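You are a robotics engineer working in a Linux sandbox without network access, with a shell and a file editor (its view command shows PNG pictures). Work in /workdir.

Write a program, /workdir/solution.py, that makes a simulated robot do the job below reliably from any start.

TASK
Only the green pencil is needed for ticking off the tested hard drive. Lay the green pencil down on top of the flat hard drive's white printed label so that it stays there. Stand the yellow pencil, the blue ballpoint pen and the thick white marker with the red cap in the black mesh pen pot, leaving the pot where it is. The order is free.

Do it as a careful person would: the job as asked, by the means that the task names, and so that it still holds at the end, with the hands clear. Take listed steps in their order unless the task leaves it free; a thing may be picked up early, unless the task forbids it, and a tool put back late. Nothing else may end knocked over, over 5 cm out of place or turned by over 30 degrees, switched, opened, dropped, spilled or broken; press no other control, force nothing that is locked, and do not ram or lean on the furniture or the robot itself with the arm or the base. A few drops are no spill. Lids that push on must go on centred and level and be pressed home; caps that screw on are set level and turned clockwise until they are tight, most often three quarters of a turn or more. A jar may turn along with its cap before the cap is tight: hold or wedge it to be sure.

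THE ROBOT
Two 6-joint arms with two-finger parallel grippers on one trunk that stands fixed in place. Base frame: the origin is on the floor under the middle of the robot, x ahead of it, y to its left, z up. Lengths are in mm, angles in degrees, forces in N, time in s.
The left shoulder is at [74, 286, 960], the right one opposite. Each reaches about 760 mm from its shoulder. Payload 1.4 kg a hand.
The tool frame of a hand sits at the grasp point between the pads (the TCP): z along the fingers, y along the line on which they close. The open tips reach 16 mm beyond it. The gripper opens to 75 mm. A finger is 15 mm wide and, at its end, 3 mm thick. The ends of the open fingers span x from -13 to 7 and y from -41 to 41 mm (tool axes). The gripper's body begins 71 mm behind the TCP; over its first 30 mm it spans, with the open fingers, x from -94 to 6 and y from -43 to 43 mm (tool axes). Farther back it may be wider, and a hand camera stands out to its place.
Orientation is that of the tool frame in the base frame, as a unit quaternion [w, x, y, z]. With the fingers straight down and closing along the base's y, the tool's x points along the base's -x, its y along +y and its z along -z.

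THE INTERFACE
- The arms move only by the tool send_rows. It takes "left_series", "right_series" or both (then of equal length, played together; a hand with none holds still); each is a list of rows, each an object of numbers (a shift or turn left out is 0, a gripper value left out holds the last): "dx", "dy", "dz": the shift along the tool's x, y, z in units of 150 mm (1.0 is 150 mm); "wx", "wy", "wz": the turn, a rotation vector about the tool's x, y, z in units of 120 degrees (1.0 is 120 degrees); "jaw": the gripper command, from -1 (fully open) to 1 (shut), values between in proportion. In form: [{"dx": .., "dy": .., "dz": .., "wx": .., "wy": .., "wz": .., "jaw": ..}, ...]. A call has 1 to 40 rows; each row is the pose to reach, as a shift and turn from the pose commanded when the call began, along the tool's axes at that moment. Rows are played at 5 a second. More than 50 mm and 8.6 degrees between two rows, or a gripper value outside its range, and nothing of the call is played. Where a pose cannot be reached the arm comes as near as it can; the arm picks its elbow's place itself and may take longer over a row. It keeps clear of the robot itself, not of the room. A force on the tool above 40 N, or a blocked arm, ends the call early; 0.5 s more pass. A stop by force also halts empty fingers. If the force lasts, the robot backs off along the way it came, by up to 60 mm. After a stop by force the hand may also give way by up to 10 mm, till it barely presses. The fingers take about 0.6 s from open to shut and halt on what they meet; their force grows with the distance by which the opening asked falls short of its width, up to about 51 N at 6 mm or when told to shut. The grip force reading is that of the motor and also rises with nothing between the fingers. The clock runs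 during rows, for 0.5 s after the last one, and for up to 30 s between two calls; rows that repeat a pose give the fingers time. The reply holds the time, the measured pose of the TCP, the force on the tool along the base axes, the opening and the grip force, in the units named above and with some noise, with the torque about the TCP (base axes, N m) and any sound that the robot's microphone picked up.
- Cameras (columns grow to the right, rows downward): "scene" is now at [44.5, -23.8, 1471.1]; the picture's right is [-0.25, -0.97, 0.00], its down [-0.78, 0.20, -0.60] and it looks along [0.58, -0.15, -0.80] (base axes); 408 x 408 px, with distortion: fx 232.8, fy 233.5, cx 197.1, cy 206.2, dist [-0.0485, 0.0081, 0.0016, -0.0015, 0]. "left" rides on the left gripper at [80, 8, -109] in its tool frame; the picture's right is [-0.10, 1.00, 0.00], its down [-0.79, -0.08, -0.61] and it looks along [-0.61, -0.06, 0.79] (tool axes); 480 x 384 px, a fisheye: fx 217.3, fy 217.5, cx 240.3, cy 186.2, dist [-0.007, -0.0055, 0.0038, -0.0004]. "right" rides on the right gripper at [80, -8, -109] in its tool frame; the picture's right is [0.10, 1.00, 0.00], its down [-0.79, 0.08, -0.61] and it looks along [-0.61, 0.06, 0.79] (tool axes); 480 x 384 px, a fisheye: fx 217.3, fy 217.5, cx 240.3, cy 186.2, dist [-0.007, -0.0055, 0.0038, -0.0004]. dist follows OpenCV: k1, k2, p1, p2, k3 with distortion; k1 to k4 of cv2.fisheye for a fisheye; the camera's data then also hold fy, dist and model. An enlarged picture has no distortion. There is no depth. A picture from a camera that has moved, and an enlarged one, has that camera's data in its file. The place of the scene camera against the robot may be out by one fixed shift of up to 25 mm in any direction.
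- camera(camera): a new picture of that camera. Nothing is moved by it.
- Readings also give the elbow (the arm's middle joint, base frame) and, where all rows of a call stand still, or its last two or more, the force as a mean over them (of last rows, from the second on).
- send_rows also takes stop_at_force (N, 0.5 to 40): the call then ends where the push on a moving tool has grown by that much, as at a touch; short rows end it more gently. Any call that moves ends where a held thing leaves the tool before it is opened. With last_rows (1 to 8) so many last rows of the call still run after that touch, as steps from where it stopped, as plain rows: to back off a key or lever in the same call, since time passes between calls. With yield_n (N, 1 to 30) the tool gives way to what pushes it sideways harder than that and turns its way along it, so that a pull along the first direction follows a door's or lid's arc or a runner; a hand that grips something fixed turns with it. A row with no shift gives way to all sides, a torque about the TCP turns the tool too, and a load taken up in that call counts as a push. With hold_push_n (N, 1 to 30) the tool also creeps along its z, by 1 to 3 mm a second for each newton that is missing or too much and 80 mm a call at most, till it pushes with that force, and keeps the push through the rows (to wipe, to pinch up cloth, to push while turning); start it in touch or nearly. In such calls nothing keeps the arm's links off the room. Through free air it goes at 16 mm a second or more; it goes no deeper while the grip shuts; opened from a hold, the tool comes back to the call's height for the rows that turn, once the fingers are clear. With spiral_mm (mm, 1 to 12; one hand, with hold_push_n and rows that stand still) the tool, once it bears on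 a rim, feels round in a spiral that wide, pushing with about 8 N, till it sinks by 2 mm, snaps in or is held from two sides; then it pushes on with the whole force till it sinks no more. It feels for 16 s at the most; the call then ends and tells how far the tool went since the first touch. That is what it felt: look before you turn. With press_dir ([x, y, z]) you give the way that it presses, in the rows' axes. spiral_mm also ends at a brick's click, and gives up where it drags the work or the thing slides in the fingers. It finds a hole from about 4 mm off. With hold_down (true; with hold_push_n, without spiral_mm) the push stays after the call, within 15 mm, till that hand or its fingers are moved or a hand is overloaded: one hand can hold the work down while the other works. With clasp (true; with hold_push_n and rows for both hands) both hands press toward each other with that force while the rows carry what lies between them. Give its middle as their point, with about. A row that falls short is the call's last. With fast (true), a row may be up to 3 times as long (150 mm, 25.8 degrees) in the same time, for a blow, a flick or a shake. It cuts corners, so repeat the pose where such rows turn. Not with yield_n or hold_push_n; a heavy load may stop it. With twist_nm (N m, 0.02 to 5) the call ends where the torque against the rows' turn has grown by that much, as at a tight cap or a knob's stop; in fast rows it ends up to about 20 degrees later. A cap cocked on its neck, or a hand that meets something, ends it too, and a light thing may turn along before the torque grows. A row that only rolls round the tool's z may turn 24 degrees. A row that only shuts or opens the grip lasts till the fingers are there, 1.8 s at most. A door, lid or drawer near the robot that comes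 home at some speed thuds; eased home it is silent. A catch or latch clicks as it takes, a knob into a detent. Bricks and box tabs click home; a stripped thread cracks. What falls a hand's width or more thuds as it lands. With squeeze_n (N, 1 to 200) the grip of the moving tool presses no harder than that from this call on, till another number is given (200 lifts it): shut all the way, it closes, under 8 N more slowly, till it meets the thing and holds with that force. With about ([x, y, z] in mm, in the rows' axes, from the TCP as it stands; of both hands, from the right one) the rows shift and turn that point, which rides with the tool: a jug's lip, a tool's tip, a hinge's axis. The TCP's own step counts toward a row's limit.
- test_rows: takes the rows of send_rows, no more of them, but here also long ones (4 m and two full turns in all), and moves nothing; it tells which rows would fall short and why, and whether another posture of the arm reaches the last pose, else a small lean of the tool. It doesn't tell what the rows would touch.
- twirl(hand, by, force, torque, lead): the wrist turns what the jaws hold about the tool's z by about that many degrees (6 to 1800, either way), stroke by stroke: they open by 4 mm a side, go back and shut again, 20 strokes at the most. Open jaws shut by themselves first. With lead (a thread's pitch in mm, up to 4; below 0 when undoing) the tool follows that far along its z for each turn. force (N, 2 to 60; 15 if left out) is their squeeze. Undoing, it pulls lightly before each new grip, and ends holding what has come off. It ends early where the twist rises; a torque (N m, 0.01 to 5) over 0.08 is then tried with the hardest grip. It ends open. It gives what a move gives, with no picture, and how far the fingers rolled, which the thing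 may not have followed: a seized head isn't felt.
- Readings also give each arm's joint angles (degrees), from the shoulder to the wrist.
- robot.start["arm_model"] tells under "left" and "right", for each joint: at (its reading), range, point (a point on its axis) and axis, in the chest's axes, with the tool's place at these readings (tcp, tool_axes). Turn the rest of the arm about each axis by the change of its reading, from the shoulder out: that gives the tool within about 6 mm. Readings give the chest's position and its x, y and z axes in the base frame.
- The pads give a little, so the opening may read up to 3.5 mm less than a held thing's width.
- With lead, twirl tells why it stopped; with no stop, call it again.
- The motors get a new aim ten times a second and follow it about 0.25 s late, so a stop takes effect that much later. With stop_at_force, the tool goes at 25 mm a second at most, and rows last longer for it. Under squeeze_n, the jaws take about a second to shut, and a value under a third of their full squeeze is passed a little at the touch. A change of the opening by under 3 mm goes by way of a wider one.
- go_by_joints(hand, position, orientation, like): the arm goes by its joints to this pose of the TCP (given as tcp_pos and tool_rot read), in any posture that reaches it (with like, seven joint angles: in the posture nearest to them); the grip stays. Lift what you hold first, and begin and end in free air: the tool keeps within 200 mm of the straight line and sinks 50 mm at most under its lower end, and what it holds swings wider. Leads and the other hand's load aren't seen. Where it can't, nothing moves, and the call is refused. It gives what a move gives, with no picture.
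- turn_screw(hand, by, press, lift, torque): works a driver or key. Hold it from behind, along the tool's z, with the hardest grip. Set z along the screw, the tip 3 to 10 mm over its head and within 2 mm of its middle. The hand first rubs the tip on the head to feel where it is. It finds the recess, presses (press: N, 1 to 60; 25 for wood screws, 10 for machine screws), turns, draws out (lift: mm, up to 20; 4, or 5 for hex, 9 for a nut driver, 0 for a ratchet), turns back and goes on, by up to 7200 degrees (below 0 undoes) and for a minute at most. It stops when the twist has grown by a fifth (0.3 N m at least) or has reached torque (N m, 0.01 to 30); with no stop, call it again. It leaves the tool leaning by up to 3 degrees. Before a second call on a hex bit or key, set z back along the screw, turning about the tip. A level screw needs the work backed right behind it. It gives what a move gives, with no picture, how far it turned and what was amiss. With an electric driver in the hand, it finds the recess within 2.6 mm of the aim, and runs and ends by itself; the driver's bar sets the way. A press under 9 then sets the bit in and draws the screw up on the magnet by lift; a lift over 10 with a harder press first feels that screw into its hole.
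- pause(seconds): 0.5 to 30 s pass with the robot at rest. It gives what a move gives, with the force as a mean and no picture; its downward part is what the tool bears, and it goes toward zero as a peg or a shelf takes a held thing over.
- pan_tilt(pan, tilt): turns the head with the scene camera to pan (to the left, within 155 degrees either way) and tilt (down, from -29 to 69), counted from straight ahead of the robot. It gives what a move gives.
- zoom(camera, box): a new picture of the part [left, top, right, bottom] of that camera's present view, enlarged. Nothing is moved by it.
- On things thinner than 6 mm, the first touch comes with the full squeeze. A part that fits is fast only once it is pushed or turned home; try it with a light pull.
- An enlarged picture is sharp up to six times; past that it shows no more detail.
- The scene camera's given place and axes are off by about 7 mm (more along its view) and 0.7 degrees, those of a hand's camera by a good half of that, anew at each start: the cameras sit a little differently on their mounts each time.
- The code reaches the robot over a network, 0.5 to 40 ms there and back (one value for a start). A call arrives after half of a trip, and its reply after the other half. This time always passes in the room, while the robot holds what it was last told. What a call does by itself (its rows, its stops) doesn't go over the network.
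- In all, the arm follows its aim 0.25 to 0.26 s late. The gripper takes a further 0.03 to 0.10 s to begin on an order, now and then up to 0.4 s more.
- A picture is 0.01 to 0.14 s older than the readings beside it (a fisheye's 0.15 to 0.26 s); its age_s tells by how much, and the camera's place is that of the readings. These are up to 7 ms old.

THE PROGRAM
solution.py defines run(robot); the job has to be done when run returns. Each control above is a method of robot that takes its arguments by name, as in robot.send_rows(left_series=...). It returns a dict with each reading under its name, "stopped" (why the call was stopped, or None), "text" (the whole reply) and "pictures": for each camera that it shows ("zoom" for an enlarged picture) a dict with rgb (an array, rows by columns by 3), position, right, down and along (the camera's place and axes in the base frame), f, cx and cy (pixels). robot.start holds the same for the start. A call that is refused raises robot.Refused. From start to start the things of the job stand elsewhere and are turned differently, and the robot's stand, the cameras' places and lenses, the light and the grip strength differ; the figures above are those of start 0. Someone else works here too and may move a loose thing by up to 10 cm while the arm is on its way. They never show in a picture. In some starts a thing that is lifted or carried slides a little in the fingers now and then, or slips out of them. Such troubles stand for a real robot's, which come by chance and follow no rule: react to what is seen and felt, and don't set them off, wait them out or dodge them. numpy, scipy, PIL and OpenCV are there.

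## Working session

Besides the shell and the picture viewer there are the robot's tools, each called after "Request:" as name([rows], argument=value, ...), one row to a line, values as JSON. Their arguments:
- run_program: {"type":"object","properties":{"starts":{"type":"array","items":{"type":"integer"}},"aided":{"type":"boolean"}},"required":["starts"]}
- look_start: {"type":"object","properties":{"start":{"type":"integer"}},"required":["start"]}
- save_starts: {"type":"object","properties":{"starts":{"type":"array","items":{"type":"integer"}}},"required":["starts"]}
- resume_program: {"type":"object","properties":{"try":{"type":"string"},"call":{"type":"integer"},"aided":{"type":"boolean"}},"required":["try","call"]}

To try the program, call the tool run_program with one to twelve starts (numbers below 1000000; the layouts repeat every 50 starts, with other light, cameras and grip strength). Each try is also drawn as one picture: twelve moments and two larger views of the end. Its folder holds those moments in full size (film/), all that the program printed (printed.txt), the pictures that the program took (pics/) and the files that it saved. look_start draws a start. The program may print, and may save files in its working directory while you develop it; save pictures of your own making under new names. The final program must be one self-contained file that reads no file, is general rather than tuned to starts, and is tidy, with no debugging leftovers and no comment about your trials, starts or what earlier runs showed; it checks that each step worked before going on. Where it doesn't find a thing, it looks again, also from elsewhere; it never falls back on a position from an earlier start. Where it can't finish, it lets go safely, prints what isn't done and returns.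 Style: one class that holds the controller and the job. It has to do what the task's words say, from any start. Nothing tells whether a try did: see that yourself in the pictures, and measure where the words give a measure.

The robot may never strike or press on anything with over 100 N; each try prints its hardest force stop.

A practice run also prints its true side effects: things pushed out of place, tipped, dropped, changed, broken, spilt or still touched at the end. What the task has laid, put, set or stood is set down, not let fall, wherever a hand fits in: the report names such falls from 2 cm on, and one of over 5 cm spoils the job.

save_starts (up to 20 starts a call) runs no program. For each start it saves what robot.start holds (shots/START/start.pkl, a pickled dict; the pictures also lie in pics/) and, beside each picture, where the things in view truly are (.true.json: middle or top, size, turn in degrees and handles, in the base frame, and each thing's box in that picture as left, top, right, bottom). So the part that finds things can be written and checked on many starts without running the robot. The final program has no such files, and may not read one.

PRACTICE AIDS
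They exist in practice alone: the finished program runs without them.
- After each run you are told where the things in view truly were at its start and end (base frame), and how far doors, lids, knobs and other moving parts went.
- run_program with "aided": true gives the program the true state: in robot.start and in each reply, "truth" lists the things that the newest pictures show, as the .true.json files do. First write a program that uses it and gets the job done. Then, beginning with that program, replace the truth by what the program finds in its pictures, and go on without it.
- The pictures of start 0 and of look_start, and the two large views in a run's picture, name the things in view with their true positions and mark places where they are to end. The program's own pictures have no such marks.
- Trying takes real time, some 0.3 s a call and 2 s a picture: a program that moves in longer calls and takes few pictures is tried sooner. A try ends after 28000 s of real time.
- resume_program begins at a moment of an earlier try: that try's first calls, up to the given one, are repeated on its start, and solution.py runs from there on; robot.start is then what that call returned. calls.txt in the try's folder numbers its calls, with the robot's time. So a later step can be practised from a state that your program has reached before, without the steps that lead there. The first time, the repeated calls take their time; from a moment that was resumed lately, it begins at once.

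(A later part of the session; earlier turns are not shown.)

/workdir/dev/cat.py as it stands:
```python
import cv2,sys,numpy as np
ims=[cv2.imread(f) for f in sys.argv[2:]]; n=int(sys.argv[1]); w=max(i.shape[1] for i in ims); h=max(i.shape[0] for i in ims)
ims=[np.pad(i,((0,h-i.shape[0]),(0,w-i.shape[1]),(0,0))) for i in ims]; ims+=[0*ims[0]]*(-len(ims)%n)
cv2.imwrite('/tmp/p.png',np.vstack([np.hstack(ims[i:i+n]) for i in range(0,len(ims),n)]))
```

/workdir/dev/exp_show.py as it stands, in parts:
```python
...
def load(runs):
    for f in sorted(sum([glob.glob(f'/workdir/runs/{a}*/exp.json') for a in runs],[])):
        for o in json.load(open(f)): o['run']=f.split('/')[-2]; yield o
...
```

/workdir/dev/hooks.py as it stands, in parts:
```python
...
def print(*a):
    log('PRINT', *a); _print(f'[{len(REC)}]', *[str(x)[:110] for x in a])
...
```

View /workdir/runs/029_start226/film.png

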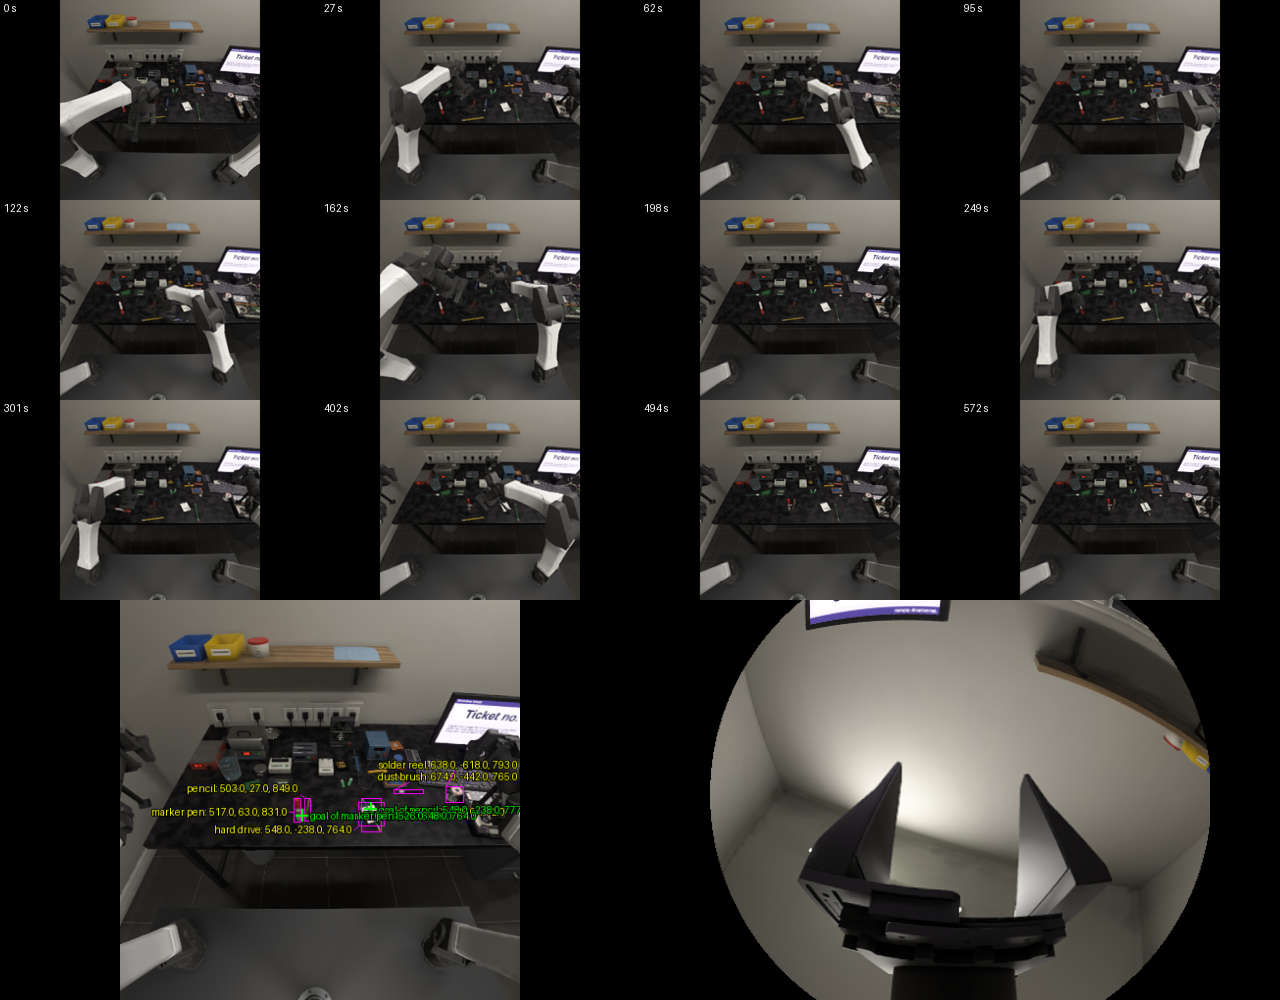

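```bash
cd /workdir && python dev/cat.py 1 runs/029_start226/dbg_137_pot.jpg runs/029_start226/dbg_213_held.jpg runs/029_start226/dbg_256_pot.jpg; sed -n '204,236p' runs/029_start226/calls.txt | cut -c1-200; python - <<'EOF'
import pickle
r=pickle.load(open('/workdir/runs/029_start226/rec.pkl','rb'))
print(type(r), len(r))
if isinstance(r,list):
    print(r[0].keys() if isinstance(r[0],dict) else type(r[0]))
else: print(r.keys())
EOF
cat dev/hooks.py
```

```text
204 322.4 s send_rows
205 329.8 s send_rows
206 330.7 s send_rows
207 330.8 s zoom
208 336.3 s send_rows
209 336.4 s camera
210 338.4 s zoom
211 341.3 s send_rows
212 341.3 s camera
213 343.5 s zoom
214 346.4 s send_rows
215 347.3 s send_rows
216 348.5 s send_rows
217 349.6 s send_rows
218 350.8 s send_rows
219 351.9 s send_rows
220 353.1 s send_rows
221 354.2 s send_rows
222 355.3 s send_rows
223 356.5 s send_rows
224 357.6 s send_rows
225 358.6 s send_rows
226 359.5 s send_rows
227 360.4 s send_rows
228 361.4 s send_rows
229 362.3 s send_rows
230 363.3 s send_rows
231 364.2 s send_rows
232 365.2 s send_rows
233 366.1 s send_rows
234 367.5 s send_rows
235 369.8 s send_rows
236 374.0 s send_rows
<class 'tuple'> 2


# ---- development hooks (not part of the final program)
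import pickle, time, traceback
np.set_printoptions(precision=1, suppress=True, linewidth=200)
LOG = []; REC = []; CNT = [0]
def log(*a): LOG.append(f'[{len(REC)}] ' + ' '.join(str(x) for x in a))
class Recorder:
    def __init__(s, robot): s._r = robot; s.start = robot.start; s.Refused = robot.Refused; s.truth = robot.start.get('truth', [])
    def __getattr__(s, n):
        def f(**kw):
            r = getattr(s._r, n)(**kw); REC.append((n, kw, r)); s.truth = r.get('truth', s.truth)
            if r.get('stopped'): log('STOP', r['stopped'][:200])
            for l in r.get('text', '').split('\n'):
                if 'sound' in l or 'heard' in l: log('SOUND', l[:150])
            return r
        return f
def near_truth(j, name, p):
    T = [t for t in j.robot.truth if t['name'] == name and 'centre' in t]
    return min(T, key=lambda t: np.linalg.norm(np.array(t['centre']) - p)) if T else None
NAME = dict(marker='marker pen', blue='pen', red='pen', black='pen', yellow='pencil', green='pencil')
def rel_err(j, kind, pen):
    pot = near_truth(j, 'pen pot', j.pot)
    if pot is None: return ''
    off = np.array(pot['centre']) - j.pot - 49 * UP; t = near_truth(j, NAME[kind], pen['centre'] + off)
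    return '' if t is None else f"err {(pen['centre'] + off - t['centre']).round().astype(int)}"
def draw(j, views, pens, tag):
    ims = []
    for v in views:
        im = (255 * (v['rgb'].clip(0, 255) / 255.) ** .7).astype(np.uint8)[:, :, ::-1].copy()
        for k, p in pens.items():
            for q in project(v, pen_axis(k, p, 12)): cv2.circle(im, tuple(np.clip(q, -999, 999).astype(int).tolist()), 1, (255, 0, 255), -1)
        if j.pot is not None:
            for r, z in POT_RINGS:
                for q in project(v, j.pot * [1, 1, 0] + z * UP + r * level(np.arange(0, 360, 20.))): cv2.circle(im, tuple(np.clip(q, -999, 999).astype(int).tolist()), 1, (0, 255, 255), -1)
        ims.append(cv2.resize(im, (int(im.shape[1] * 408 / im.shape[0]), 408)))
    CNT[0] += 1; cv2.imwrite(f'dbg_{len(REC):03d}_{tag}.jpg', np.hstack(ims))
def safe(f):
    def g(*a, **k):
        try: f(*a, **k)
        except Exception: log('HOOK', traceback.format_exc()[-200:])
    return g
def hook(name, after):
    after = safe(after)
    f = getattr(PenTidier, name)
    def g(s, *a, **k):
        t0 = time.process_time(); r = f(s, *a, **k); after(s, r, time.process_time() - t0, *a, **k); return r
    setattr(PenTidier, name, g)
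def fhook(name, after):
    after = safe(after)
    f = globals()[name]
    def g(*a, **k):
        r = f(*a, **k); after(r, *a, **k); return r
    globals()[name] = g
PREV = {}
def h_look(s, r, dt, hand):
    if r is None: log('LOOK FAILED', hand, s.pose(hand)[0]); return
    e = np.r_[s.error[hand][0], rotvec(s.error[hand][1])]; log('  look', hand, e, 'd', e - PREV.get(hand, e)); PREV[hand] = e
    r['hidden'] = 1
    if s.pose(hand)[0][2] < 900: draw(s, [r], s.lying, 'look')
hook('look', h_look)
hook('watch', lambda s, r, dt, hand, *a: r is None and log('WATCH FAILED', hand))
hook('survey', lambda s, r, dt: log('survey', f'lift {s.scene_lift:.0f} pot', s.pot, 'label', s.label and round(s.label['score'], 2), {k: round(float(p['score']), 2) for k, p in s.lying.items()}, f'{dt:.0f}s'))
hook('measure_mount', lambda s, r, dt, hand: log('mount', hand, s.mount[hand]))
hook('plan', lambda s, r, dt, kind: log('PLAN', kind, r['hand'], r['end'], 'pitch', np.degrees(np.arcsin(r['direction'][2] * r['end'])).round(), 'restage' if r['spots'] else '', f'{dt:.0f}s'))
def h_touch(s, r, dt, hand, goal, hs, *a):
    log('touch', s.pose(hand)[0] - goal[0], rotvec(s.pose(hand)[1] @ goal[1].T), 'F', s.now[hand + '_force'], f'lag {s.reading(hand)[0][2] - s.aim[hand][0][2]:.1f}')
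    if s.held[hand] and s.pose(hand)[0][2] > 850:
        k = s.held[hand]['kind']; p = s.held_pen(hand); log('  release', k, slot(s, p), rel_err(s, k, p))
def slot(s, p):
    a, b = (on_plane(p['centre'], p['direction'], z) - s.pot for z in (POT_FLOOR, POT_RIM))
    return f"{np.linalg.norm(a[:2]):.0f}@{bearing(a):.0f}>{np.linalg.norm(b[:2]):.0f}@{bearing(b):.0f} {np.degrees(np.arccos(abs(p['direction'][2]))):.0f}deg"
hook('touch_down', h_touch)
hook('set_opening', lambda s, r, dt, hand, o: o == 0 and log('grip', s.opening(hand), s.now[hand + '_grip_force']))
VIEWS = []
hook('pot_views', lambda s, r, dt, *a: VIEWS.__setitem__(slice(None), r))
def h_pens(s, r, dt):
    log('standing', '; '.join(f"{k} {p['score']:.2f} {slot(s, p)} {rel_err(s, k, p)}" for k, p in s.standing.items()))
    draw(s, VIEWS, s.standing, 'pot')
hook('check_pot', h_pens)
J = []
def h_held(r, views, kind, pen, *a):
    if r is None: log('HELD NOT SEEN', kind, len(views)); draw(J[0], views, {kind: pen}, 'unseen'); return
    log('held', kind, f"{r['score']:.2f}", [round(float(pen_score([v], kind, r['centre'], r['direction'])), 2) for v in views], 'shift', r['centre'] - pen['centre'], f"{np.degrees(np.arccos(min(1, r['direction'] @ pen['direction']))):.1f}deg", rel_err(J[0], kind, r)); draw(J[0], views, {kind: r}, 'held')
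fhook('find_held_pen', h_held)
fhook('aimed_at_pot', lambda r, view, pot: r or log('VIEW REJECTED', view['position'], find_pot([view])[0] - pot))
_settle = settle_lying_pen
def h_settle(r, view, kind, centre, heading):
    if 'hidden' in view: log('  seen', kind, f"{r['score']:.2f}", r['centre'] - centre, f"{bearing(r['direction']) - heading:.1f}")
fhook('settle_lying_pen', h_settle)
fhook('settle_label', lambda r, view, centre, heading: 'hidden' in view and log('  seen label', f"{r['score']:.2f}", r['centre'] - centre, sample(colours(view)['white'], project(view, drive_points(r, DRIVE_TOP))).mean().round(2)))
def h_ins(s, r, dt, grip, slots, obstacles, seen=None):
    if s.held[grip['hand']] is not None:
        gap = s.clearance(grip['hand'], *r[1], hand_balls(2 * PENS[grip['kind']]['radius'] + 6), obstacles)
        log('  insertion', f'cost {r[0]:.1f} gap {gap:.0f} az {bearing(r[1][1][:, 2]):.0f} tilt {np.degrees(np.arccos(-r[1][1][2, 2])):.0f} way {r[2]}')
hook('best_insertion', h_ins)
_print = print
def print(*a):
    log('PRINT', *a); _print(f'[{len(REC)}]', *[str(x)[:110] for x in a])
def run(robot):
    j = PenTidier(Recorder(robot)); J.append(j)
    try: j.work()
    except Exception:
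        log(traceback.format_exc()); _print(traceback.format_exc()[-400:])
    open('log.txt', 'w').write('\n'.join(LOG) + '\n')
    pickle.dump((robot.start, REC), open('rec.pkl', 'wb'))Traceback (most recent call last):
  File "<stdin>", line 6, in <module>
AttributeError: 'tuple' object has no attribute 'keys'
```

View /tmp/p.png

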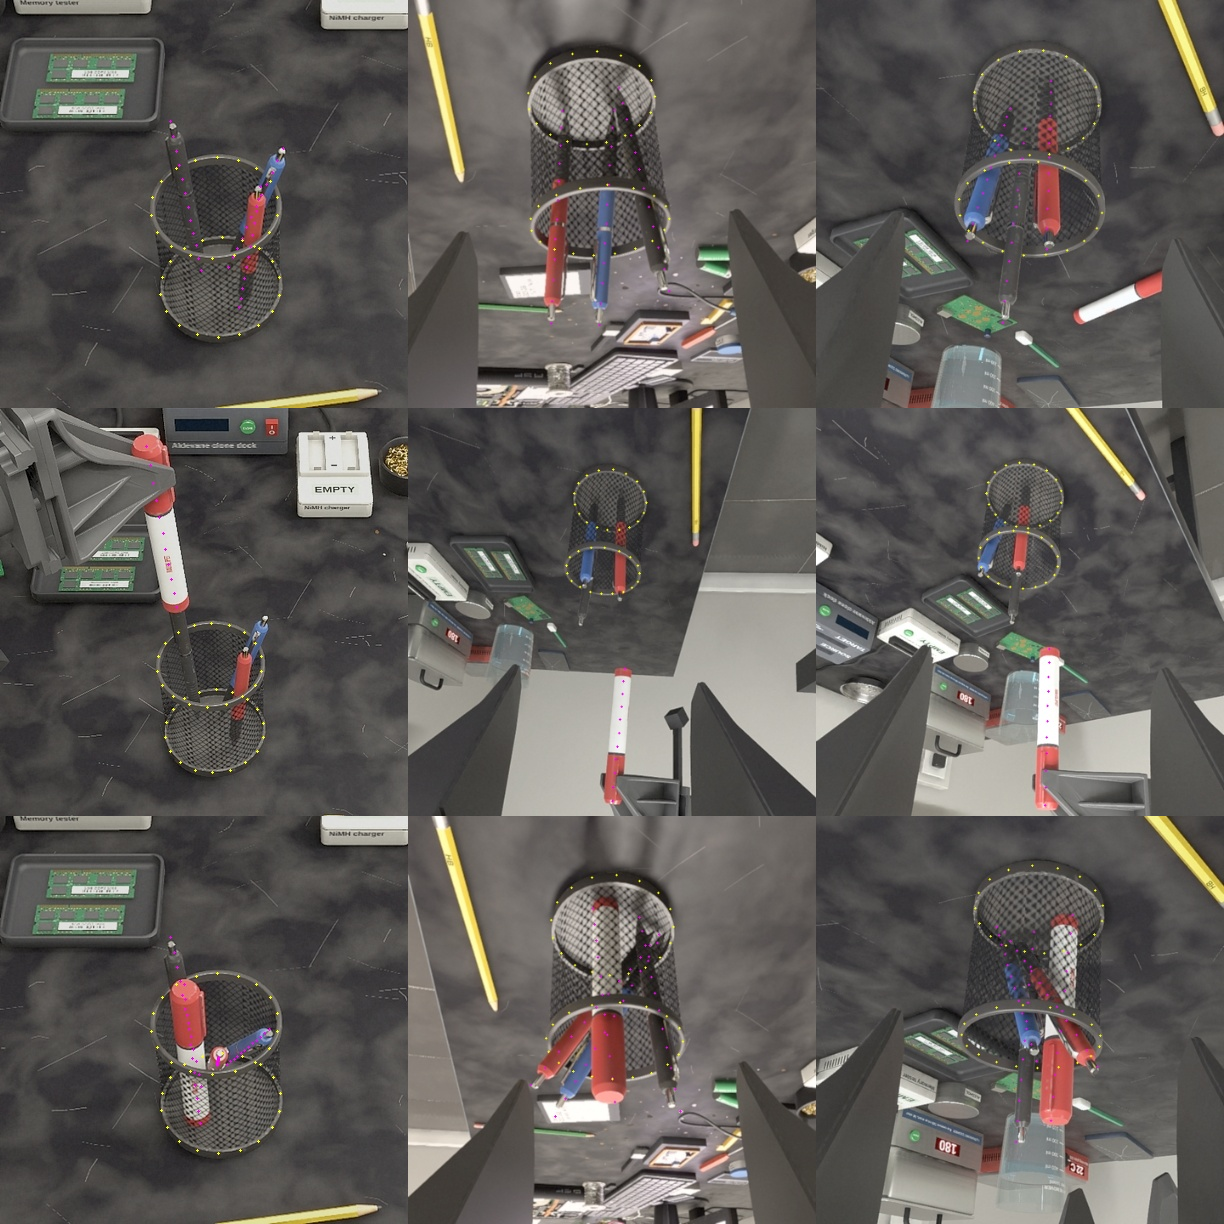

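```bash
cd /workdir && python - <<'EOF'
import pickle, numpy as np
from scipy.spatial.transform import Rotation as R
np.set_printoptions(precision=1,suppress=True,linewidth=200)
s,rec=pickle.load(open('/workdir/runs/029_start226/rec.pkl','rb'))
prev=None
for i in range(203,238):
    n,kw,r=rec[i]
    if 'left_tcp_pos' not in r: continue
    w,x,y,z=r['left_tool_rot']; A=R.from_quat([x,y,z,w]).as_matrix()
    rows=kw.get('left_series')
    print(i+1,n,len(rows) if rows else '-',np.array(r['left_tcp_pos']),'x',A[:,0].round(3).tolist(),'F',r['left_force'],'T',r['left_wrist_torque'],r['left_gripper_width'],r['left_grip_force'], np.array(r['left_joint angles']))
EOF
```

```text
204 send_rows 9 [501.1 241.8 844.2] x [0.239, 0.971, 0.016] F [1.1, 0.0, -1.2] T [-0.02, 0.0, 0.01] 17.2 24.9 [ 13.6  49.7   0.   65.2  71.5  91.  -90.1]
205 send_rows 29 [ 513.1   76.1 1058.3] x [-0.069, 0.022, -0.997] F [4.3, -1.5, -0.9] T [0.05, 0.01, 0.04] 17.2 24.8 [ 14.2   9.9   0.  117.9 -33.4  50.5  -0.3]
206 send_rows 2 [ 509.8   76.2 1057.4] x [-0.038, 0.004, -0.999] F [-0.4, -0.4, 1.6] T [0.03, 0.03, 0.03] 17.2 25.4 [ 14.1   9.9   0.  120.3 -38.3  49.9   0.4]
208 send_rows - [ 509.7   76.3 1057. ] x [-0.041, 0.004, -0.999] F [-0.6, -0.7, 1.2] T [0.04, 0.03, 0.01] 17.2 25.1 [ 14.1   9.9   0.  120.3 -38.3  49.9   0.4]
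211 send_rows - [ 509.4   76.4 1056.4] x [-0.041, 0.004, -0.999] F [-0.8, -0.6, 1.9] T [0.05, 0.02, 0.0] 17.2 24.6 [ 14.1   9.9   0.  120.4 -38.3  50.    0.4]
214 send_rows 3 [ 519.3   73.2 1035.8] x [-0.011, 0.041, -0.999] F [-2.9, 1.0, -0.3] T [-0.03, 0.04, -0.04] 17.2 24.9 [ 14.5  13.7   0.  120.2 -41.   50.3  -2.7]
215 send_rows 2 [ 522.9   68.2 1032.9] x [0.013, 0.036, -0.999] F [0.7, 0.8, 2.3] T [0.01, 0.07, -0.02] 17.2 24.8 [ 15.2  15.1   0.  120.4 -44.   51.4  -2.8]
216 send_rows 3 [ 519.3   70.3 1010.2] x [0.005, 0.047, -0.999] F [-0.1, -0.4, 2.3] T [-0.02, 0.09, 0.0] 17.2 24.7 [ 15.1  16.9   0.  123.2 -47.6  51.4  -3.4]
217 send_rows 3 [522.   69.3 996.6] x [0.005, 0.045, -0.999] F [0.1, 0.6, 2.1] T [0.0, 0.08, 0.0] 17.2 25.0 [ 15.1  19.4   0.  123.5 -50.5  50.9  -3.3]
218 send_rows 3 [520.3  69.  978. ] x [-0.0, 0.046, -0.999] F [-0.5, -0.2, 2.0] T [0.02, 0.02, -0.03] 17.2 24.1 [ 15.1  21.9   0.  125.1 -54.3  51.   -3.3]
219 send_rows 3 [521.5  69.7 960.9] x [-0.0, 0.046, -0.999] F [0.2, 0.0, 2.4] T [0.03, 0.07, -0.03] 17.2 25.2 [ 15.1  24.8   0.  126.1 -58.1  51.3  -3.3]
220 send_rows 3 [520.4  69.  945.5] x [-0.001, 0.048, -0.999] F [-2.8, 1.2, 2.4] T [0.03, 0.11, -0.05] 17.2 24.8 [ 15.2  27.5   0.  126.9 -61.5  51.3  -3.3]
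221 send_rows 3 [522.8  69.9 926.7] x [0.003, 0.04, -0.999] F [-0.9, -0.6, 2.2] T [0.0, 0.06, 0.04] 17.2 25.2 [ 15.   31.6   0.  126.9 -66.3  51.2  -2.9]
222 send_rows 3 [521.7  68.5 912.5] x [0.002, 0.04, -0.999] F [0.5, 1.1, 1.6] T [0.0, 0.06, -0.02] 17.2 24.6 [ 15.2  34.3   0.  127.3 -69.2  51.2  -2.9]
223 send_rows 3 [521.8  69.6 893.1] x [-0.002, 0.042, -0.999] F [-0.4, -0.7, 1.3] T [0.01, 0.05, -0.03] 17.2 24.9 [ 15.1  38.    0.  127.3 -72.7  51.2  -2.9]
224 send_rows 3 [520.1  69.8 876. ] x [-0.007, 0.049, -0.999] F [-2.1, 1.5, 2.3] T [-0.01, 0.07, 0.02] 17.2 24.6 [ 15.1  41.    0.  127.3 -75.   51.2  -3.5]
225 send_rows 2 [519.9  70.  873.5] x [-0.007, 0.051, -0.999] F [-1.5, 1.2, 2.8] T [0.0, 0.06, 0.03] 17.2 24.8 [ 15.1  41.5   0.  127.2 -75.4  51.2  -3.5]
226 send_rows 2 [519.3  69.3 870.5] x [-0.007, 0.053, -0.999] F [-1.1, 1.2, 2.2] T [0.04, 0.13, -0.06] 17.2 24.7 [ 15.2  42.1   0.  127.2 -76.   51.2  -3.5]
227 send_rows 2 [519.4  69.5 867.5] x [-0.007, 0.053, -0.999] F [-2.8, 0.5, 1.9] T [0.0, 0.11, -0.04] 17.2 24.9 [ 15.2  42.7   0.  127.2 -76.5  51.2  -3.5]
228 send_rows 2 [520.1  70.  865. ] x [-0.007, 0.051, -0.999] F [-1.4, 0.5, 2.1] T [-0.01, 0.07, 0.0] 17.2 25.0 [ 15.1  43.3   0.  126.9 -76.8  51.2  -3.5]
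229 send_rows 2 [519.7  70.5 862.2] x [-0.009, 0.052, -0.999] F [-2.2, 0.8, 2.2] T [0.0, 0.13, 0.01] 17.2 24.9 [ 15.1  43.8   0.  126.9 -77.4  51.2  -3.5]
230 send_rows 2 [520.5  69.2 861.1] x [-0.005, 0.05, -0.999] F [-1.8, 1.4, 2.6] T [0.0, 0.08, -0.03] 17.2 24.8 [ 15.2  44.3   0.  126.6 -77.7  51.2  -3.5]
231 send_rows 2 [521.6  69.  861. ] x [0.004, 0.047, -0.999] F [-2.6, 1.0, 3.3] T [0.03, 0.09, 0.01] 17.2 24.4 [ 15.2  44.8   0.  126.4 -78.5  51.2  -3.5]
232 send_rows 2 [522.2  69.  860.6] x [0.014, 0.045, -0.999] F [-2.6, 0.9, 2.9] T [0.02, 0.05, 0.03] 17.2 24.6 [ 15.1  45.3   0.  126.2 -79.5  51.2  -3.5]
233 send_rows 2 [522.4  69.  860.7] x [0.014, 0.045, -0.999] F [-1.6, 0.8, -0.5] T [-0.01, -0.03, 0.03] 17.2 24.9 [ 15.1  45.3   0.  126.2 -79.4  51.2  -3.5]
234 send_rows 3 [522.6  68.9 860.8] x [0.013, 0.044, -0.999] F [-0.5, 1.1, 1.4] T [-0.04, -0.09, -0.03] 24.1 0.1 [ 15.1  45.3   0.  126.1 -79.4  51.2  -3.4]
235 send_rows 9 [520.2  69.2 941.9] x [-0.003, 0.047, -0.999] F [0.2, 0.5, -3.2] T [-0.01, -0.04, 0.0] 24.1 0.1 [ 15.2  28.    0.  127.  -61.9  51.1  -3.4]
236 send_rows - [520.3  69.1 942.2] x [-0.001, 0.05, -0.999] F [1.3, 0.4, -3.0] T [0.01, -0.09, -0.02] 24.1 0.1 [ 15.2  28.    0.  126.9 -61.9  51.2  -3.4]
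237 send_rows 17 [ 470.9  446.8 1167.6] x [0.164, 0.049, -0.985] F [1.4, -0.2, -2.1] T [0.06, -0.05, 0.02] 74.7 0.0 [-22.9 -16.6   0.  130.2 -33.6  81.6   1.1]
238 pan_tilt - [ 470.9  446.8 1167.7] x [0.164, 0.049, -0.985] F [2.4, 0.3, -0.6] T [0.07, -0.05, -0.02] 74.7 0.0 [-23.  -16.6   0.  130.2 -33.6  81.6   1.1]
```

```bash
cd /workdir && python dev/cat.py 1 runs/029_start226/dbg_096_held.jpg runs/029_start226/dbg_137_pot.jpg; sed -n '/^def find_held_pen/,/^def [a-z_]*(/p' src/30_things.py; sed -n '/^def find_standing_pen/,/^def find_leaning/p' src/30_things.py;  sed -n '/^def pen_score/,/^def [a-z_]*(/p' src/30_things.py
```

```text
def find_held_pen(views, kind, pen, grip, axes):
    """The best fit of a pen near where it is taken to be, if it may have shifted or swung about the grip; None unless
    it shows there from two sides. Its outline counts too, as its colours fade against a light background."""
    across = np.cross(pen["direction"], axes[:, 1])
    outline = [(12, PENS[kind]["length"] - 16, PENS[kind]["radius"], "outline", 1.0)]

    def place(x):
        spin = turn(x[..., 3:4] * axes[:, 1] + x[..., 4:5] * across)
        shift = x[..., :3] @ np.stack([pen["direction"], axes[:, 1], across])
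        return grip + shift + apply(spin, pen["centre"] - grip), apply(spin, pen["direction"])

    def shown(x, spacing):
        return np.array([0.65 * pen_score([view], kind, *place(x), spacing)
                         + 0.35 * part_scores(view, kind, *place(x), spacing, outline)[..., 0] for view in views])

    def score(x, spacing):
        return shown(x, spacing).mean(0) - ((x / [150, 130, 130, 300, 40]) ** 2).sum(-1)

    shifts = np.arange(-28, 29, 4)
    starts = np.stack(combinations([0], shifts, shifts, np.arange(-48, 49, 4), [-4, 0, 4]), -1)
    scores, fits = score(starts, 14.0), []
    for _ in range(3):
        start = starts[scores.argmax()]
        scores[np.abs(starts - start).max(1) < 9] = -1
        fits.append(climb(lambda x: score(x, 4.0), start, [6, 2, 2, 1.5, 1.5], rounds=5))
    x, value = max(fits, key=lambda fit: fit[1])
    if parallax([view for view, clear in zip(views, shown(x, 4.0) > 0.36) if clear], grip) < 0.4:
        return None
    return dict(centre=place(x)[0], direction=place(x)[1], score=value)


def find_front_edge(view):
def find_standing_pen(views, kind, pot, taken):
    """The best fit of a pen that stands in the pot, apart from the pens in taken: centre, direction and score."""
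    room = POT_INSIDE - PENS[kind]["radius"] + 1

    def score(x, sign, spacing):
        centres, ups = standing_pose(kind, pot, x[..., :2], x[..., 2:])
        foot, top = np.linalg.norm(x[..., :2], axis=-1), np.linalg.norm(x[..., 2:], axis=-1)
        misplaced = crowding(kind, centres, ups, taken) + (foot - room - 2).clip(0) + (top - room).clip(0)
        return pen_score(views, kind, centres, sign * ups, spacing) - 0.05 * misplaced + 0.001 * top

    disc = np.stack(combinations(np.arange(-32, 33, 8), np.arange(-32, 33, 8)), -1)
    disc = disc[np.linalg.norm(disc, axis=1) <= room + 1]
    radius, angle = combinations(np.array([0.3, 0.6, 0.8, 0.98]) * room, np.arange(0, 360, 9))
    tops = radius[:, None] * level(angle)[:, :2]
    starts = np.hstack([np.repeat(disc, len(tops), 0), np.tile(tops, (len(disc), 1))])
    fits = []
    for sign in (-1, 1):
        start = starts[score(starts, sign, 10.0).argmax()]
        x, value = climb(lambda x: score(x, sign, 4.0), start, [4, 4, 2, 2], rounds=4)
        centre, up = standing_pose(kind, pot, x[:2], x[2:])
        fits.append(dict(centre=centre, direction=sign * up, score=value))
    return max(fits, key=lambda fit: fit["score"])


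def find_leaning_pen(views, kind, pot, taken):
def pen_score(views, kind, centres, directions, spacing=2.0):
    weights = [part[4] for part in PENS[kind]["parts"]]
    return sum(part_scores(view, kind, centres, directions, spacing) @ weights for view in views) / len(views)


def climb(score, start, steps, rounds=6):
```

View /tmp/p.png

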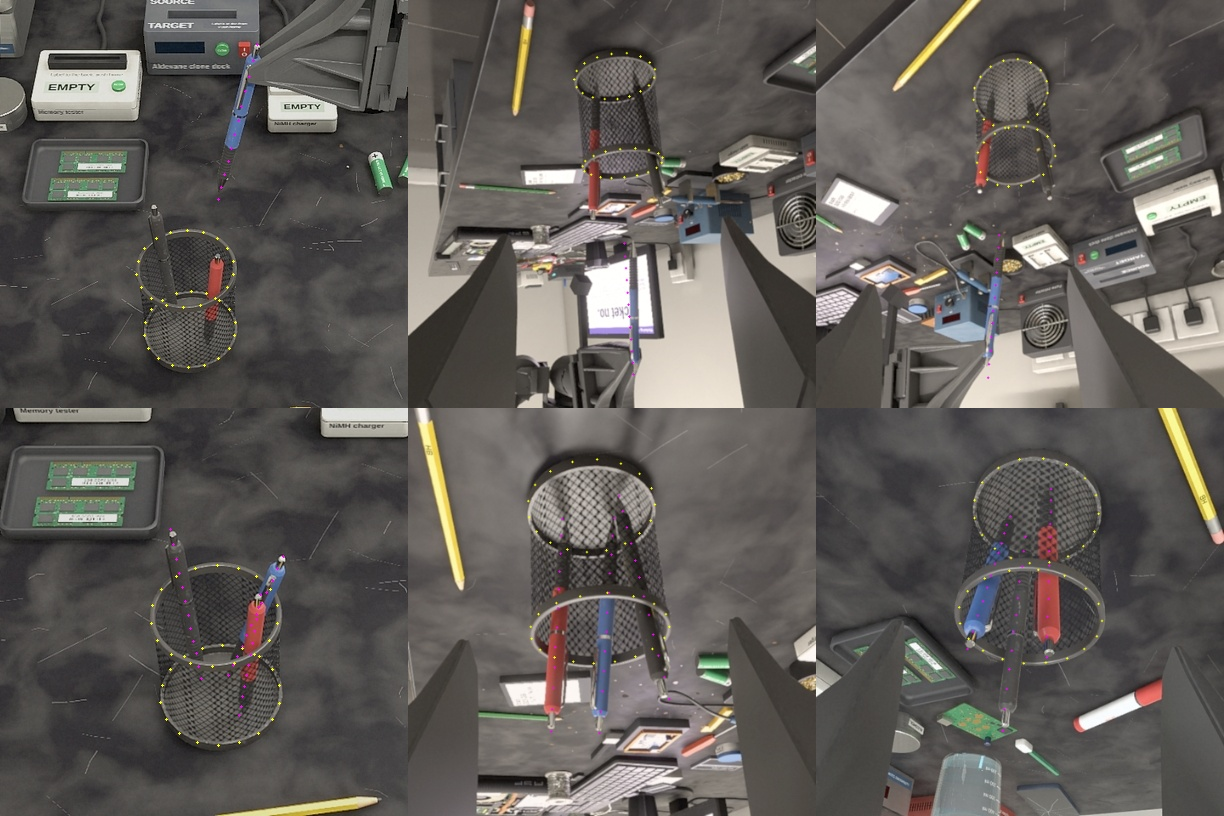

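```bash
cd /workdir && dev/mk.sh final && awk 'length>120' solution.py | wc -l && (python -m pyflakes solution.py 2>&1 | head); python - <<'EOF'
import ast,re
src=open('/workdir/solution.py').read(); t=ast.parse(src)
names=[]
for n in ast.walk(t):
    if isinstance(n,(ast.FunctionDef,ast.ClassDef)): names.append(n.name)
for n in t.body:
    if isinstance(n,ast.Assign):
        for x in ast.walk(n.targets[0]):
            if isinstance(x,ast.Name): names.append(x.id)
    if isinstance(n,(ast.Import,ast.ImportFrom)):
        names+= [a.asname or a.name for a in n.names]
print([n for n in set(names) if len(re.findall(r'\b'+n+r'\b',src))<2])
attrs=set(re.findall(r'self\.(\w+)',src)); print([a for a in attrs if len(re.findall(r'\b'+a+r'\b',src))<2])
print(re.findall(r'.*\b(?:open\(|truth|trial|start \d|debug).*',src))
EOF
cat src/10_geometry.py src/20_pictures.py
```

```text
1510 solution.py
0
python3.13: No module named pyflakes
['__init__']
[]
['            trial = moved(view, pivot, x)', '            gap = on_plane(trial["position"], rays @ trial["axes"].T, BENCH_Z) - points']

# ---------------------------------------------------------------- geometry


def unit(v):
    v = np.asarray(v, float)
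    return v / np.maximum(np.linalg.norm(v, axis=-1, keepdims=True), 1e-9)


def level(azimuth):
    """Horizontal unit vector(s) at an azimuth in degrees."""
    a = np.radians(azimuth)
    return np.stack([np.cos(a), np.sin(a), np.zeros_like(a)], -1)


def bearing(v):
    return np.degrees(np.arctan2(v[..., 1], v[..., 0]))


def turn(rotvec):
    """Rotation matrix (or matrices) of a rotation vector in degrees."""
    return Rotation.from_rotvec(np.asarray(rotvec, float), degrees=True).as_matrix()


def rotvec(matrix):
    return Rotation.from_matrix(matrix).as_rotvec(degrees=True)


def apply(matrix, v):
    return np.einsum("...ij,...j->...i", matrix, v)


def tool_axes(azimuth, tilt):
    """Tool whose fingers lean from straight down toward an azimuth, with the camera on the other side."""
    t = np.radians(tilt)[..., None]
    z = np.sin(t) * level(azimuth) - np.cos(t) * UP
    x = -np.cos(t) * level(azimuth) - np.sin(t) * UP
    return np.stack([x, np.cross(z, x), z], -1)


def combinations(*values):
    """All combinations of the given values, as one flat array for each."""
    return [g.ravel() for g in np.meshgrid(*[np.asarray(v, float) for v in values], indexing="ij")]


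def forward(hand, q):
    """TCP, tool axes and (elbow, wrist pitch joint, wrist centre, wrist yaw axis) for joint angles q."""
    a = np.radians(q)[..., None]
    out = level(q[..., 0])

    def pitched(angle):
        return np.cos(angle) * out - np.sin(angle) * UP

    fore = a[..., 1, :] + a[..., 2, :] - np.pi / 2
    pitch = fore + a[..., 3, :]
    elbow = ARM_BASE[hand] + SHOULDER * out + UPPER_ARM * pitched(a[..., 1, :] - np.pi / 2)
    knuckle = elbow + FOREARM * pitched(fore - FOREARM_BEND)
    wrist = knuckle + WRIST_LINK * pitched(pitch)
    z = np.cos(a[..., 4, :]) * pitched(pitch) + np.sin(a[..., 4, :]) * np.cross(UP, out)
    yaw_axis = pitched(pitch + np.pi / 2)
    x = np.cos(a[..., 5, :]) * yaw_axis + np.sin(a[..., 5, :]) * np.cross(z, yaw_axis)
    axes = np.stack([x, np.cross(z, x), z], -1)
    return wrist + apply(axes, WRIST_TO_TCP), axes, (elbow, knuckle, wrist, yaw_axis)


def inverse(hand, tcp, axes):
    """Joint angles for a pose, and the degrees left to the nearest joint limit (below 0: out of reach)."""
    x, z = axes[..., 0], axes[..., 2]
    wrist = tcp - apply(axes, WRIST_TO_TCP) - ARM_BASE[hand]
    out = level(bearing(wrist))
    pitch = np.arctan2(-z[..., 2], (z * out).sum(-1))
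    pitch = pitch + 2 * np.pi * (pitch < -np.pi / 2)
    ahead = (wrist * out).sum(-1) - SHOULDER - WRIST_LINK * np.cos(pitch)
    above = wrist[..., 2] + WRIST_LINK * np.sin(pitch)
    span = np.hypot(ahead, above)

    def corner(a, b, opposite):
        return np.arccos(np.clip((a * a + b * b - opposite * opposite) / (2 * a * b), -1, 1))

    shoulder = np.arctan2(ahead, above) - corner(UPPER_ARM, span, FOREARM)
    elbow = np.pi - corner(UPPER_ARM, FOREARM, span) + FOREARM_BEND
    yaw_axis = -np.sin(pitch)[..., None] * out - np.cos(pitch)[..., None] * UP
    yaw = np.arcsin(np.clip((z * np.cross(UP, out)).sum(-1), -1, 1))
    roll = np.arctan2((x * np.cross(z, yaw_axis)).sum(-1), (x * yaw_axis).sum(-1))
    q = np.degrees(np.stack([np.radians(bearing(wrist)), shoulder, elbow,
                             pitch - shoulder - elbow + np.pi / 2, yaw, roll], -1))
    return q, np.minimum(q - JOINT_RANGE[:, 0], JOINT_RANGE[:, 1] - q).min(-1)


def within_reach(hand, tcp, axes):
    """The pose, drawn back as far as it takes to keep the elbow bent: a straight arm reads friction as great force."""
    q = inverse(hand, tcp, axes)[0]
    reached, _, (_, knuckle, _, _) = forward(hand, q)
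    span = np.linalg.norm(knuckle + tcp - reached - ARM_BASE[hand] - SHOULDER * level(q[0]))
    return tcp - max(span - LONGEST_SPAN, 0) * level(q[0]), axes


# ---------------------------------------------------------------- pictures
# A view is a picture's dict with "axes" (columns: right, down, along) and "position" in the map's frame.


def as_view(picture):
    axes = np.array([picture["right"], picture["down"], picture["along"]], float).T
    return dict(picture, axes=Rotation.from_matrix(axes).as_matrix(), position=np.array(picture["position"], float),
                cx=picture["cx"] - 0.5, cy=picture["cy"] - 0.5)


def project(view, points):
    """Pixels (column, row) of points."""
    local = (points - view["position"]) @ view["axes"]
    x, y, z = local[..., 0], local[..., 1], local[..., 2]
    k = view.get("dist")
    if view.get("model") == "fisheye":
        r = np.hypot(x, y) + 1e-9
        angle = np.arctan2(r, z)
        a2 = angle * angle
        scale = angle * (1 + a2 * (k[0] + a2 * (k[1] + a2 * (k[2] + a2 * k[3])))) / r
        u, v = x * scale, y * scale
    else:
        u, v = x / np.maximum(z, 1e-3), y / np.maximum(z, 1e-3)
        if k is not None:
            r2 = u * u + v * v
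            scale = 1 + r2 * (k[0] + r2 * (k[1] + r2 * k[4]))
            u, v = (u * scale + 2 * k[2] * u * v + k[3] * (r2 + 2 * u * u),
                    v * scale + k[2] * (r2 + 2 * v * v) + 2 * k[3] * u * v)
    return np.stack([view["cx"] + view["f"] * u, view["cy"] + view.get("fy", view["f"]) * v], -1)


def in_picture(view, points, border=2):
    size = np.array(view["rgb"].shape[1::-1])
    pixels = project(view, points)
    ahead = unit(points - view["position"]) @ view["axes"][:, 2] > np.cos(np.radians(FIELD_OF_VIEW))
    return ahead & (pixels >= border).all(-1) & (pixels <= size - 1 - border).all(-1)


def sample(image, pixels):
    """Bilinear values of an image at an array of pixels of any shape; 0 outside."""
    flat = pixels.reshape(-1, 2).astype(np.float32)
    grid = np.concatenate([flat, np.zeros((-len(flat) % 1024, 2), np.float32)]).reshape(-1, 1024, 2)
    values = cv2.remap(image, grid, None, cv2.INTER_LINEAR)
    return values.reshape((-1,) + image.shape[2:])[:len(flat)].reshape(pixels.shape[:-1] + image.shape[2:])


def on_plane(origin, rays, height):
    return origin + rays * ((height - origin[2]) / rays[..., 2:])


def blur(image, sigma):
    return cv2.GaussianBlur(image, (0, 0), sigma)


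def map_points(height, step=1):
    """The map's grid at a height: rows run along x and columns along y."""
    x, y = np.meshgrid(np.arange(0, MAP_SIZE[0], step), np.arange(0, MAP_SIZE[1], step), indexing="ij")
    return np.stack([x + MAP_CORNER[0], y + MAP_CORNER[1], np.full(x.shape, float(height))], -1)


def parallax(views, point):
    """The sine of the widest angle, seen from above, between the lines from a point to the cameras."""
    sides = np.reshape([level(bearing(view["position"] - point)) for view in views], (-1, 3))
    return np.abs(np.cross(sides[:, None], sides)).max(initial=0)


def zoom_box(view, points):
    """The square part of a view that shows the points."""
    pixels, size = project(view, points), np.array(view["rgb"].shape[1::-1])
    half = np.clip(np.ptp(pixels, axis=0).max() / 2 + 8, 34, 115)
    middle = np.clip((pixels.min(0) + pixels.max(0)) / 2, half, size - 1 - half)
    return np.concatenate([middle - half, middle + half])


def tile_boxes(view):
    """Parts of the scene camera's view that cover the map at about its grain when enlarged."""
    corners = project(view, map_points(BENCH_Z)[[10, -20]][:, [40, -40]]).reshape(-1, 2)
    size = view["rgb"].shape[0] * view["f"] / 1050
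    low, high = corners.min(0).clip(0), corners.max(0).clip(0, view["rgb"].shape[0] - 1)
    counts = np.ceil((high - low - size) / (0.94 * size)).astype(int) + 1
    return [[u, v, u + size, v + size] for u, v in product(*map(np.linspace, low, high - size, counts))]


def top_view(tiles):
    """Blends views from one place into one that looks straight down from there, at 1 mm a pixel on the bench."""
    points = map_points(BENCH_Z)
    total, weights = 0.0, 1e-6
    for tile in tiles:
        weight = cv2.distanceTransform(in_picture(tile, points).astype(np.uint8), cv2.DIST_L2, 3).clip(0, 200) ** 2
        total = total + weight[..., None] * sample(tile["rgb"].astype(np.float32), project(tile, points))
        weights = weights + weight[..., None]
    eye = tiles[0]["position"]
    return dict(rgb=(total / weights).astype(np.float32), position=eye, f=eye[2] - BENCH_Z,
                axes=np.array([[0.0, 1, 0], [1, 0, 0], [0, 0, -1]]),
                cx=eye[1] - MAP_CORNER[1], cy=eye[0] - MAP_CORNER[0])


def log_grey(view):
    return np.log(view["rgb"].astype(np.float32).mean(-1) + 8)


def grain(image, valid):
    """The fine pattern of a top view, at even contrast."""
    mask = valid.astype(np.float32)

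    def smooth(values, sigma):
        return blur(values * mask, sigma) / (blur(mask, sigma) + 1e-4)

    band = smooth(image, 1.5) - smooth(image, 6)
    return band / np.sqrt(smooth(band * band, 6) + 1e-4) * mask


def match_grain(view, hidden, bench, reach, half):
    """Pairs of (ray in the view's own axes, point on the bench) from patches that the view shares with the map."""
    points = map_points(BENCH_Z)
    pixels = project(view, points)
    distance = np.linalg.norm(points - view["position"], axis=-1)
    valid = in_picture(view, points) & (sample(hidden, pixels) == 0)
    valid &= distance < GRAZING * (view["position"][2] - BENCH_Z)
    pattern = grain(sample(log_grey(view), pixels), valid)
    whole = cv2.blur(valid.astype(np.float32), (2 * half, 2 * half)) > 0.85
    bench = np.pad(bench, reach)
    seen, found = [], []
    for i in range(half, MAP_SIZE[0] - half, half):
        for j in range(half, MAP_SIZE[1] - half, half):
            if not whole[i, j]:
                continue
            fit = cv2.matchTemplate(bench[i - half:i + half + 2 * reach + 1, j - half:j + half + 2 * reach + 1],
                                    pattern[i - half:i + half + 1, j - half:j + half + 1], cv2.TM_CCORR_NORMED)
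            a, b = np.unravel_index(np.argmax(fit), fit.shape)
            if 0 < a < 2 * reach and 0 < b < 2 * reach and fit[a, b] > 0.35:
                shift = [a - reach + peak_offset(fit[a - 1:a + 2, b]), b - reach + peak_offset(fit[a, b - 1:b + 2]), 0]
                seen.append(points[i, j])
                found.append(points[i, j] + shift)
    seen, found = np.reshape(seen, (-1, 3)), np.reshape(found, (-1, 3))
    if reach > 5 and len(seen) >= 6:
        _, agree = cv2.estimateAffine2D(seen[:, :2].astype(np.float32), found[:, :2].astype(np.float32),
                                        ransacReprojThreshold=6 if reach > 20 else 4)
        seen, found = seen[agree.ravel() > 0], found[agree.ravel() > 0]
    return (seen - view["position"]) @ view["axes"], found


def peak_offset(three):
    return 0.5 * (three[0] - three[2]) / (three[0] - 2 * three[1] + three[2] - 1e-9)


def moved(view, pivot, change):
    """The view after a turn (first three numbers) about a pivot and a shift (last three)."""
    spin = turn(change[:3])
    return dict(view, axes=spin @ view["axes"], position=pivot + spin @ (view["position"] - pivot) + change[3:])


def register(view, hidden, bench, pivot, doubt):
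    """Turn about the pivot and shift that fit a hand's view to the map; None if none does."""
    change = np.zeros(6)
    for reach, half in ((doubt, 22), (10, 16), (4, 16)):
        rays, points = match_grain(moved(view, pivot, change), hidden, bench, reach, half)
        if len(rays) < 6:
            return None

        def misfit(x):
            trial = moved(view, pivot, x)
            gap = on_plane(trial["position"], rays @ trial["axes"].T, BENCH_Z) - points
            return np.concatenate([gap[:, :2].ravel(), x[:3] / doubt * 10, x[3:] / doubt * 2])

        result = least_squares(misfit, change, loss="cauchy", f_scale=3 if reach > 10 else 0.8)
        change = result.x
    good = np.linalg.norm(result.fun[:-6].reshape(-1, 2), axis=1) < 1.2
    return change if good.sum() >= 20 and good.mean() > 0.25 else None


def finger_tip(view, guess):
    """Pixel of the dark fingertip near a guess, against a light background; None if it does not stand out."""
    left, top = np.maximum(np.round(guess).astype(int) - 55, 0)
    window = blur(view["rgb"].astype(np.float32).mean(-1), 0.7)[top:top + 120, left:left + 110]
    back, finger = np.median(window[:10]), np.percentile(window, 2)
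    _, labels = cv2.connectedComponents((window < (back + finger) / 2).astype(np.uint8))
    rows, columns = np.nonzero(labels == np.bincount(labels[-1], minlength=2)[1:].argmax() + 1)
    if back < 1.4 * finger + 6 or len(rows) < 150 or rows.min() < 10:
        return None
    end = rows < rows.min() + 5
    if np.ptp(columns[end]) > 20:
        return None
    return np.array([left + columns[end].mean(), top + rows[end].mean() - 2.8])


def own_hand_mask(view, tcp, axes, opening):
    """The pixels of a hand's view that its own fingers and body cover."""
    mask = np.zeros(view["rgb"].shape[:2], np.uint8)
    parts = [[[x, side * (opening / 2 + y), z + 2] for z, low, high, thick in FINGER[i:i + 2]
              for x in (low - 2, high + 2) for y in (-3, thick + 3)] for side in (-1, 1) for i in range(4)]
    parts.append([[x, y, z] for x in (-94, 10) for y in np.linspace(-75, 75, 7) for z in (-60, -100)])
    for part in parts:
        outline = project(view, tcp + np.array(part) @ axes.T).clip(-3000, 3000)
        cv2.fillConvexPoly(mask, cv2.convexHull(outline.astype(np.int32)), 1)
    return mask
```

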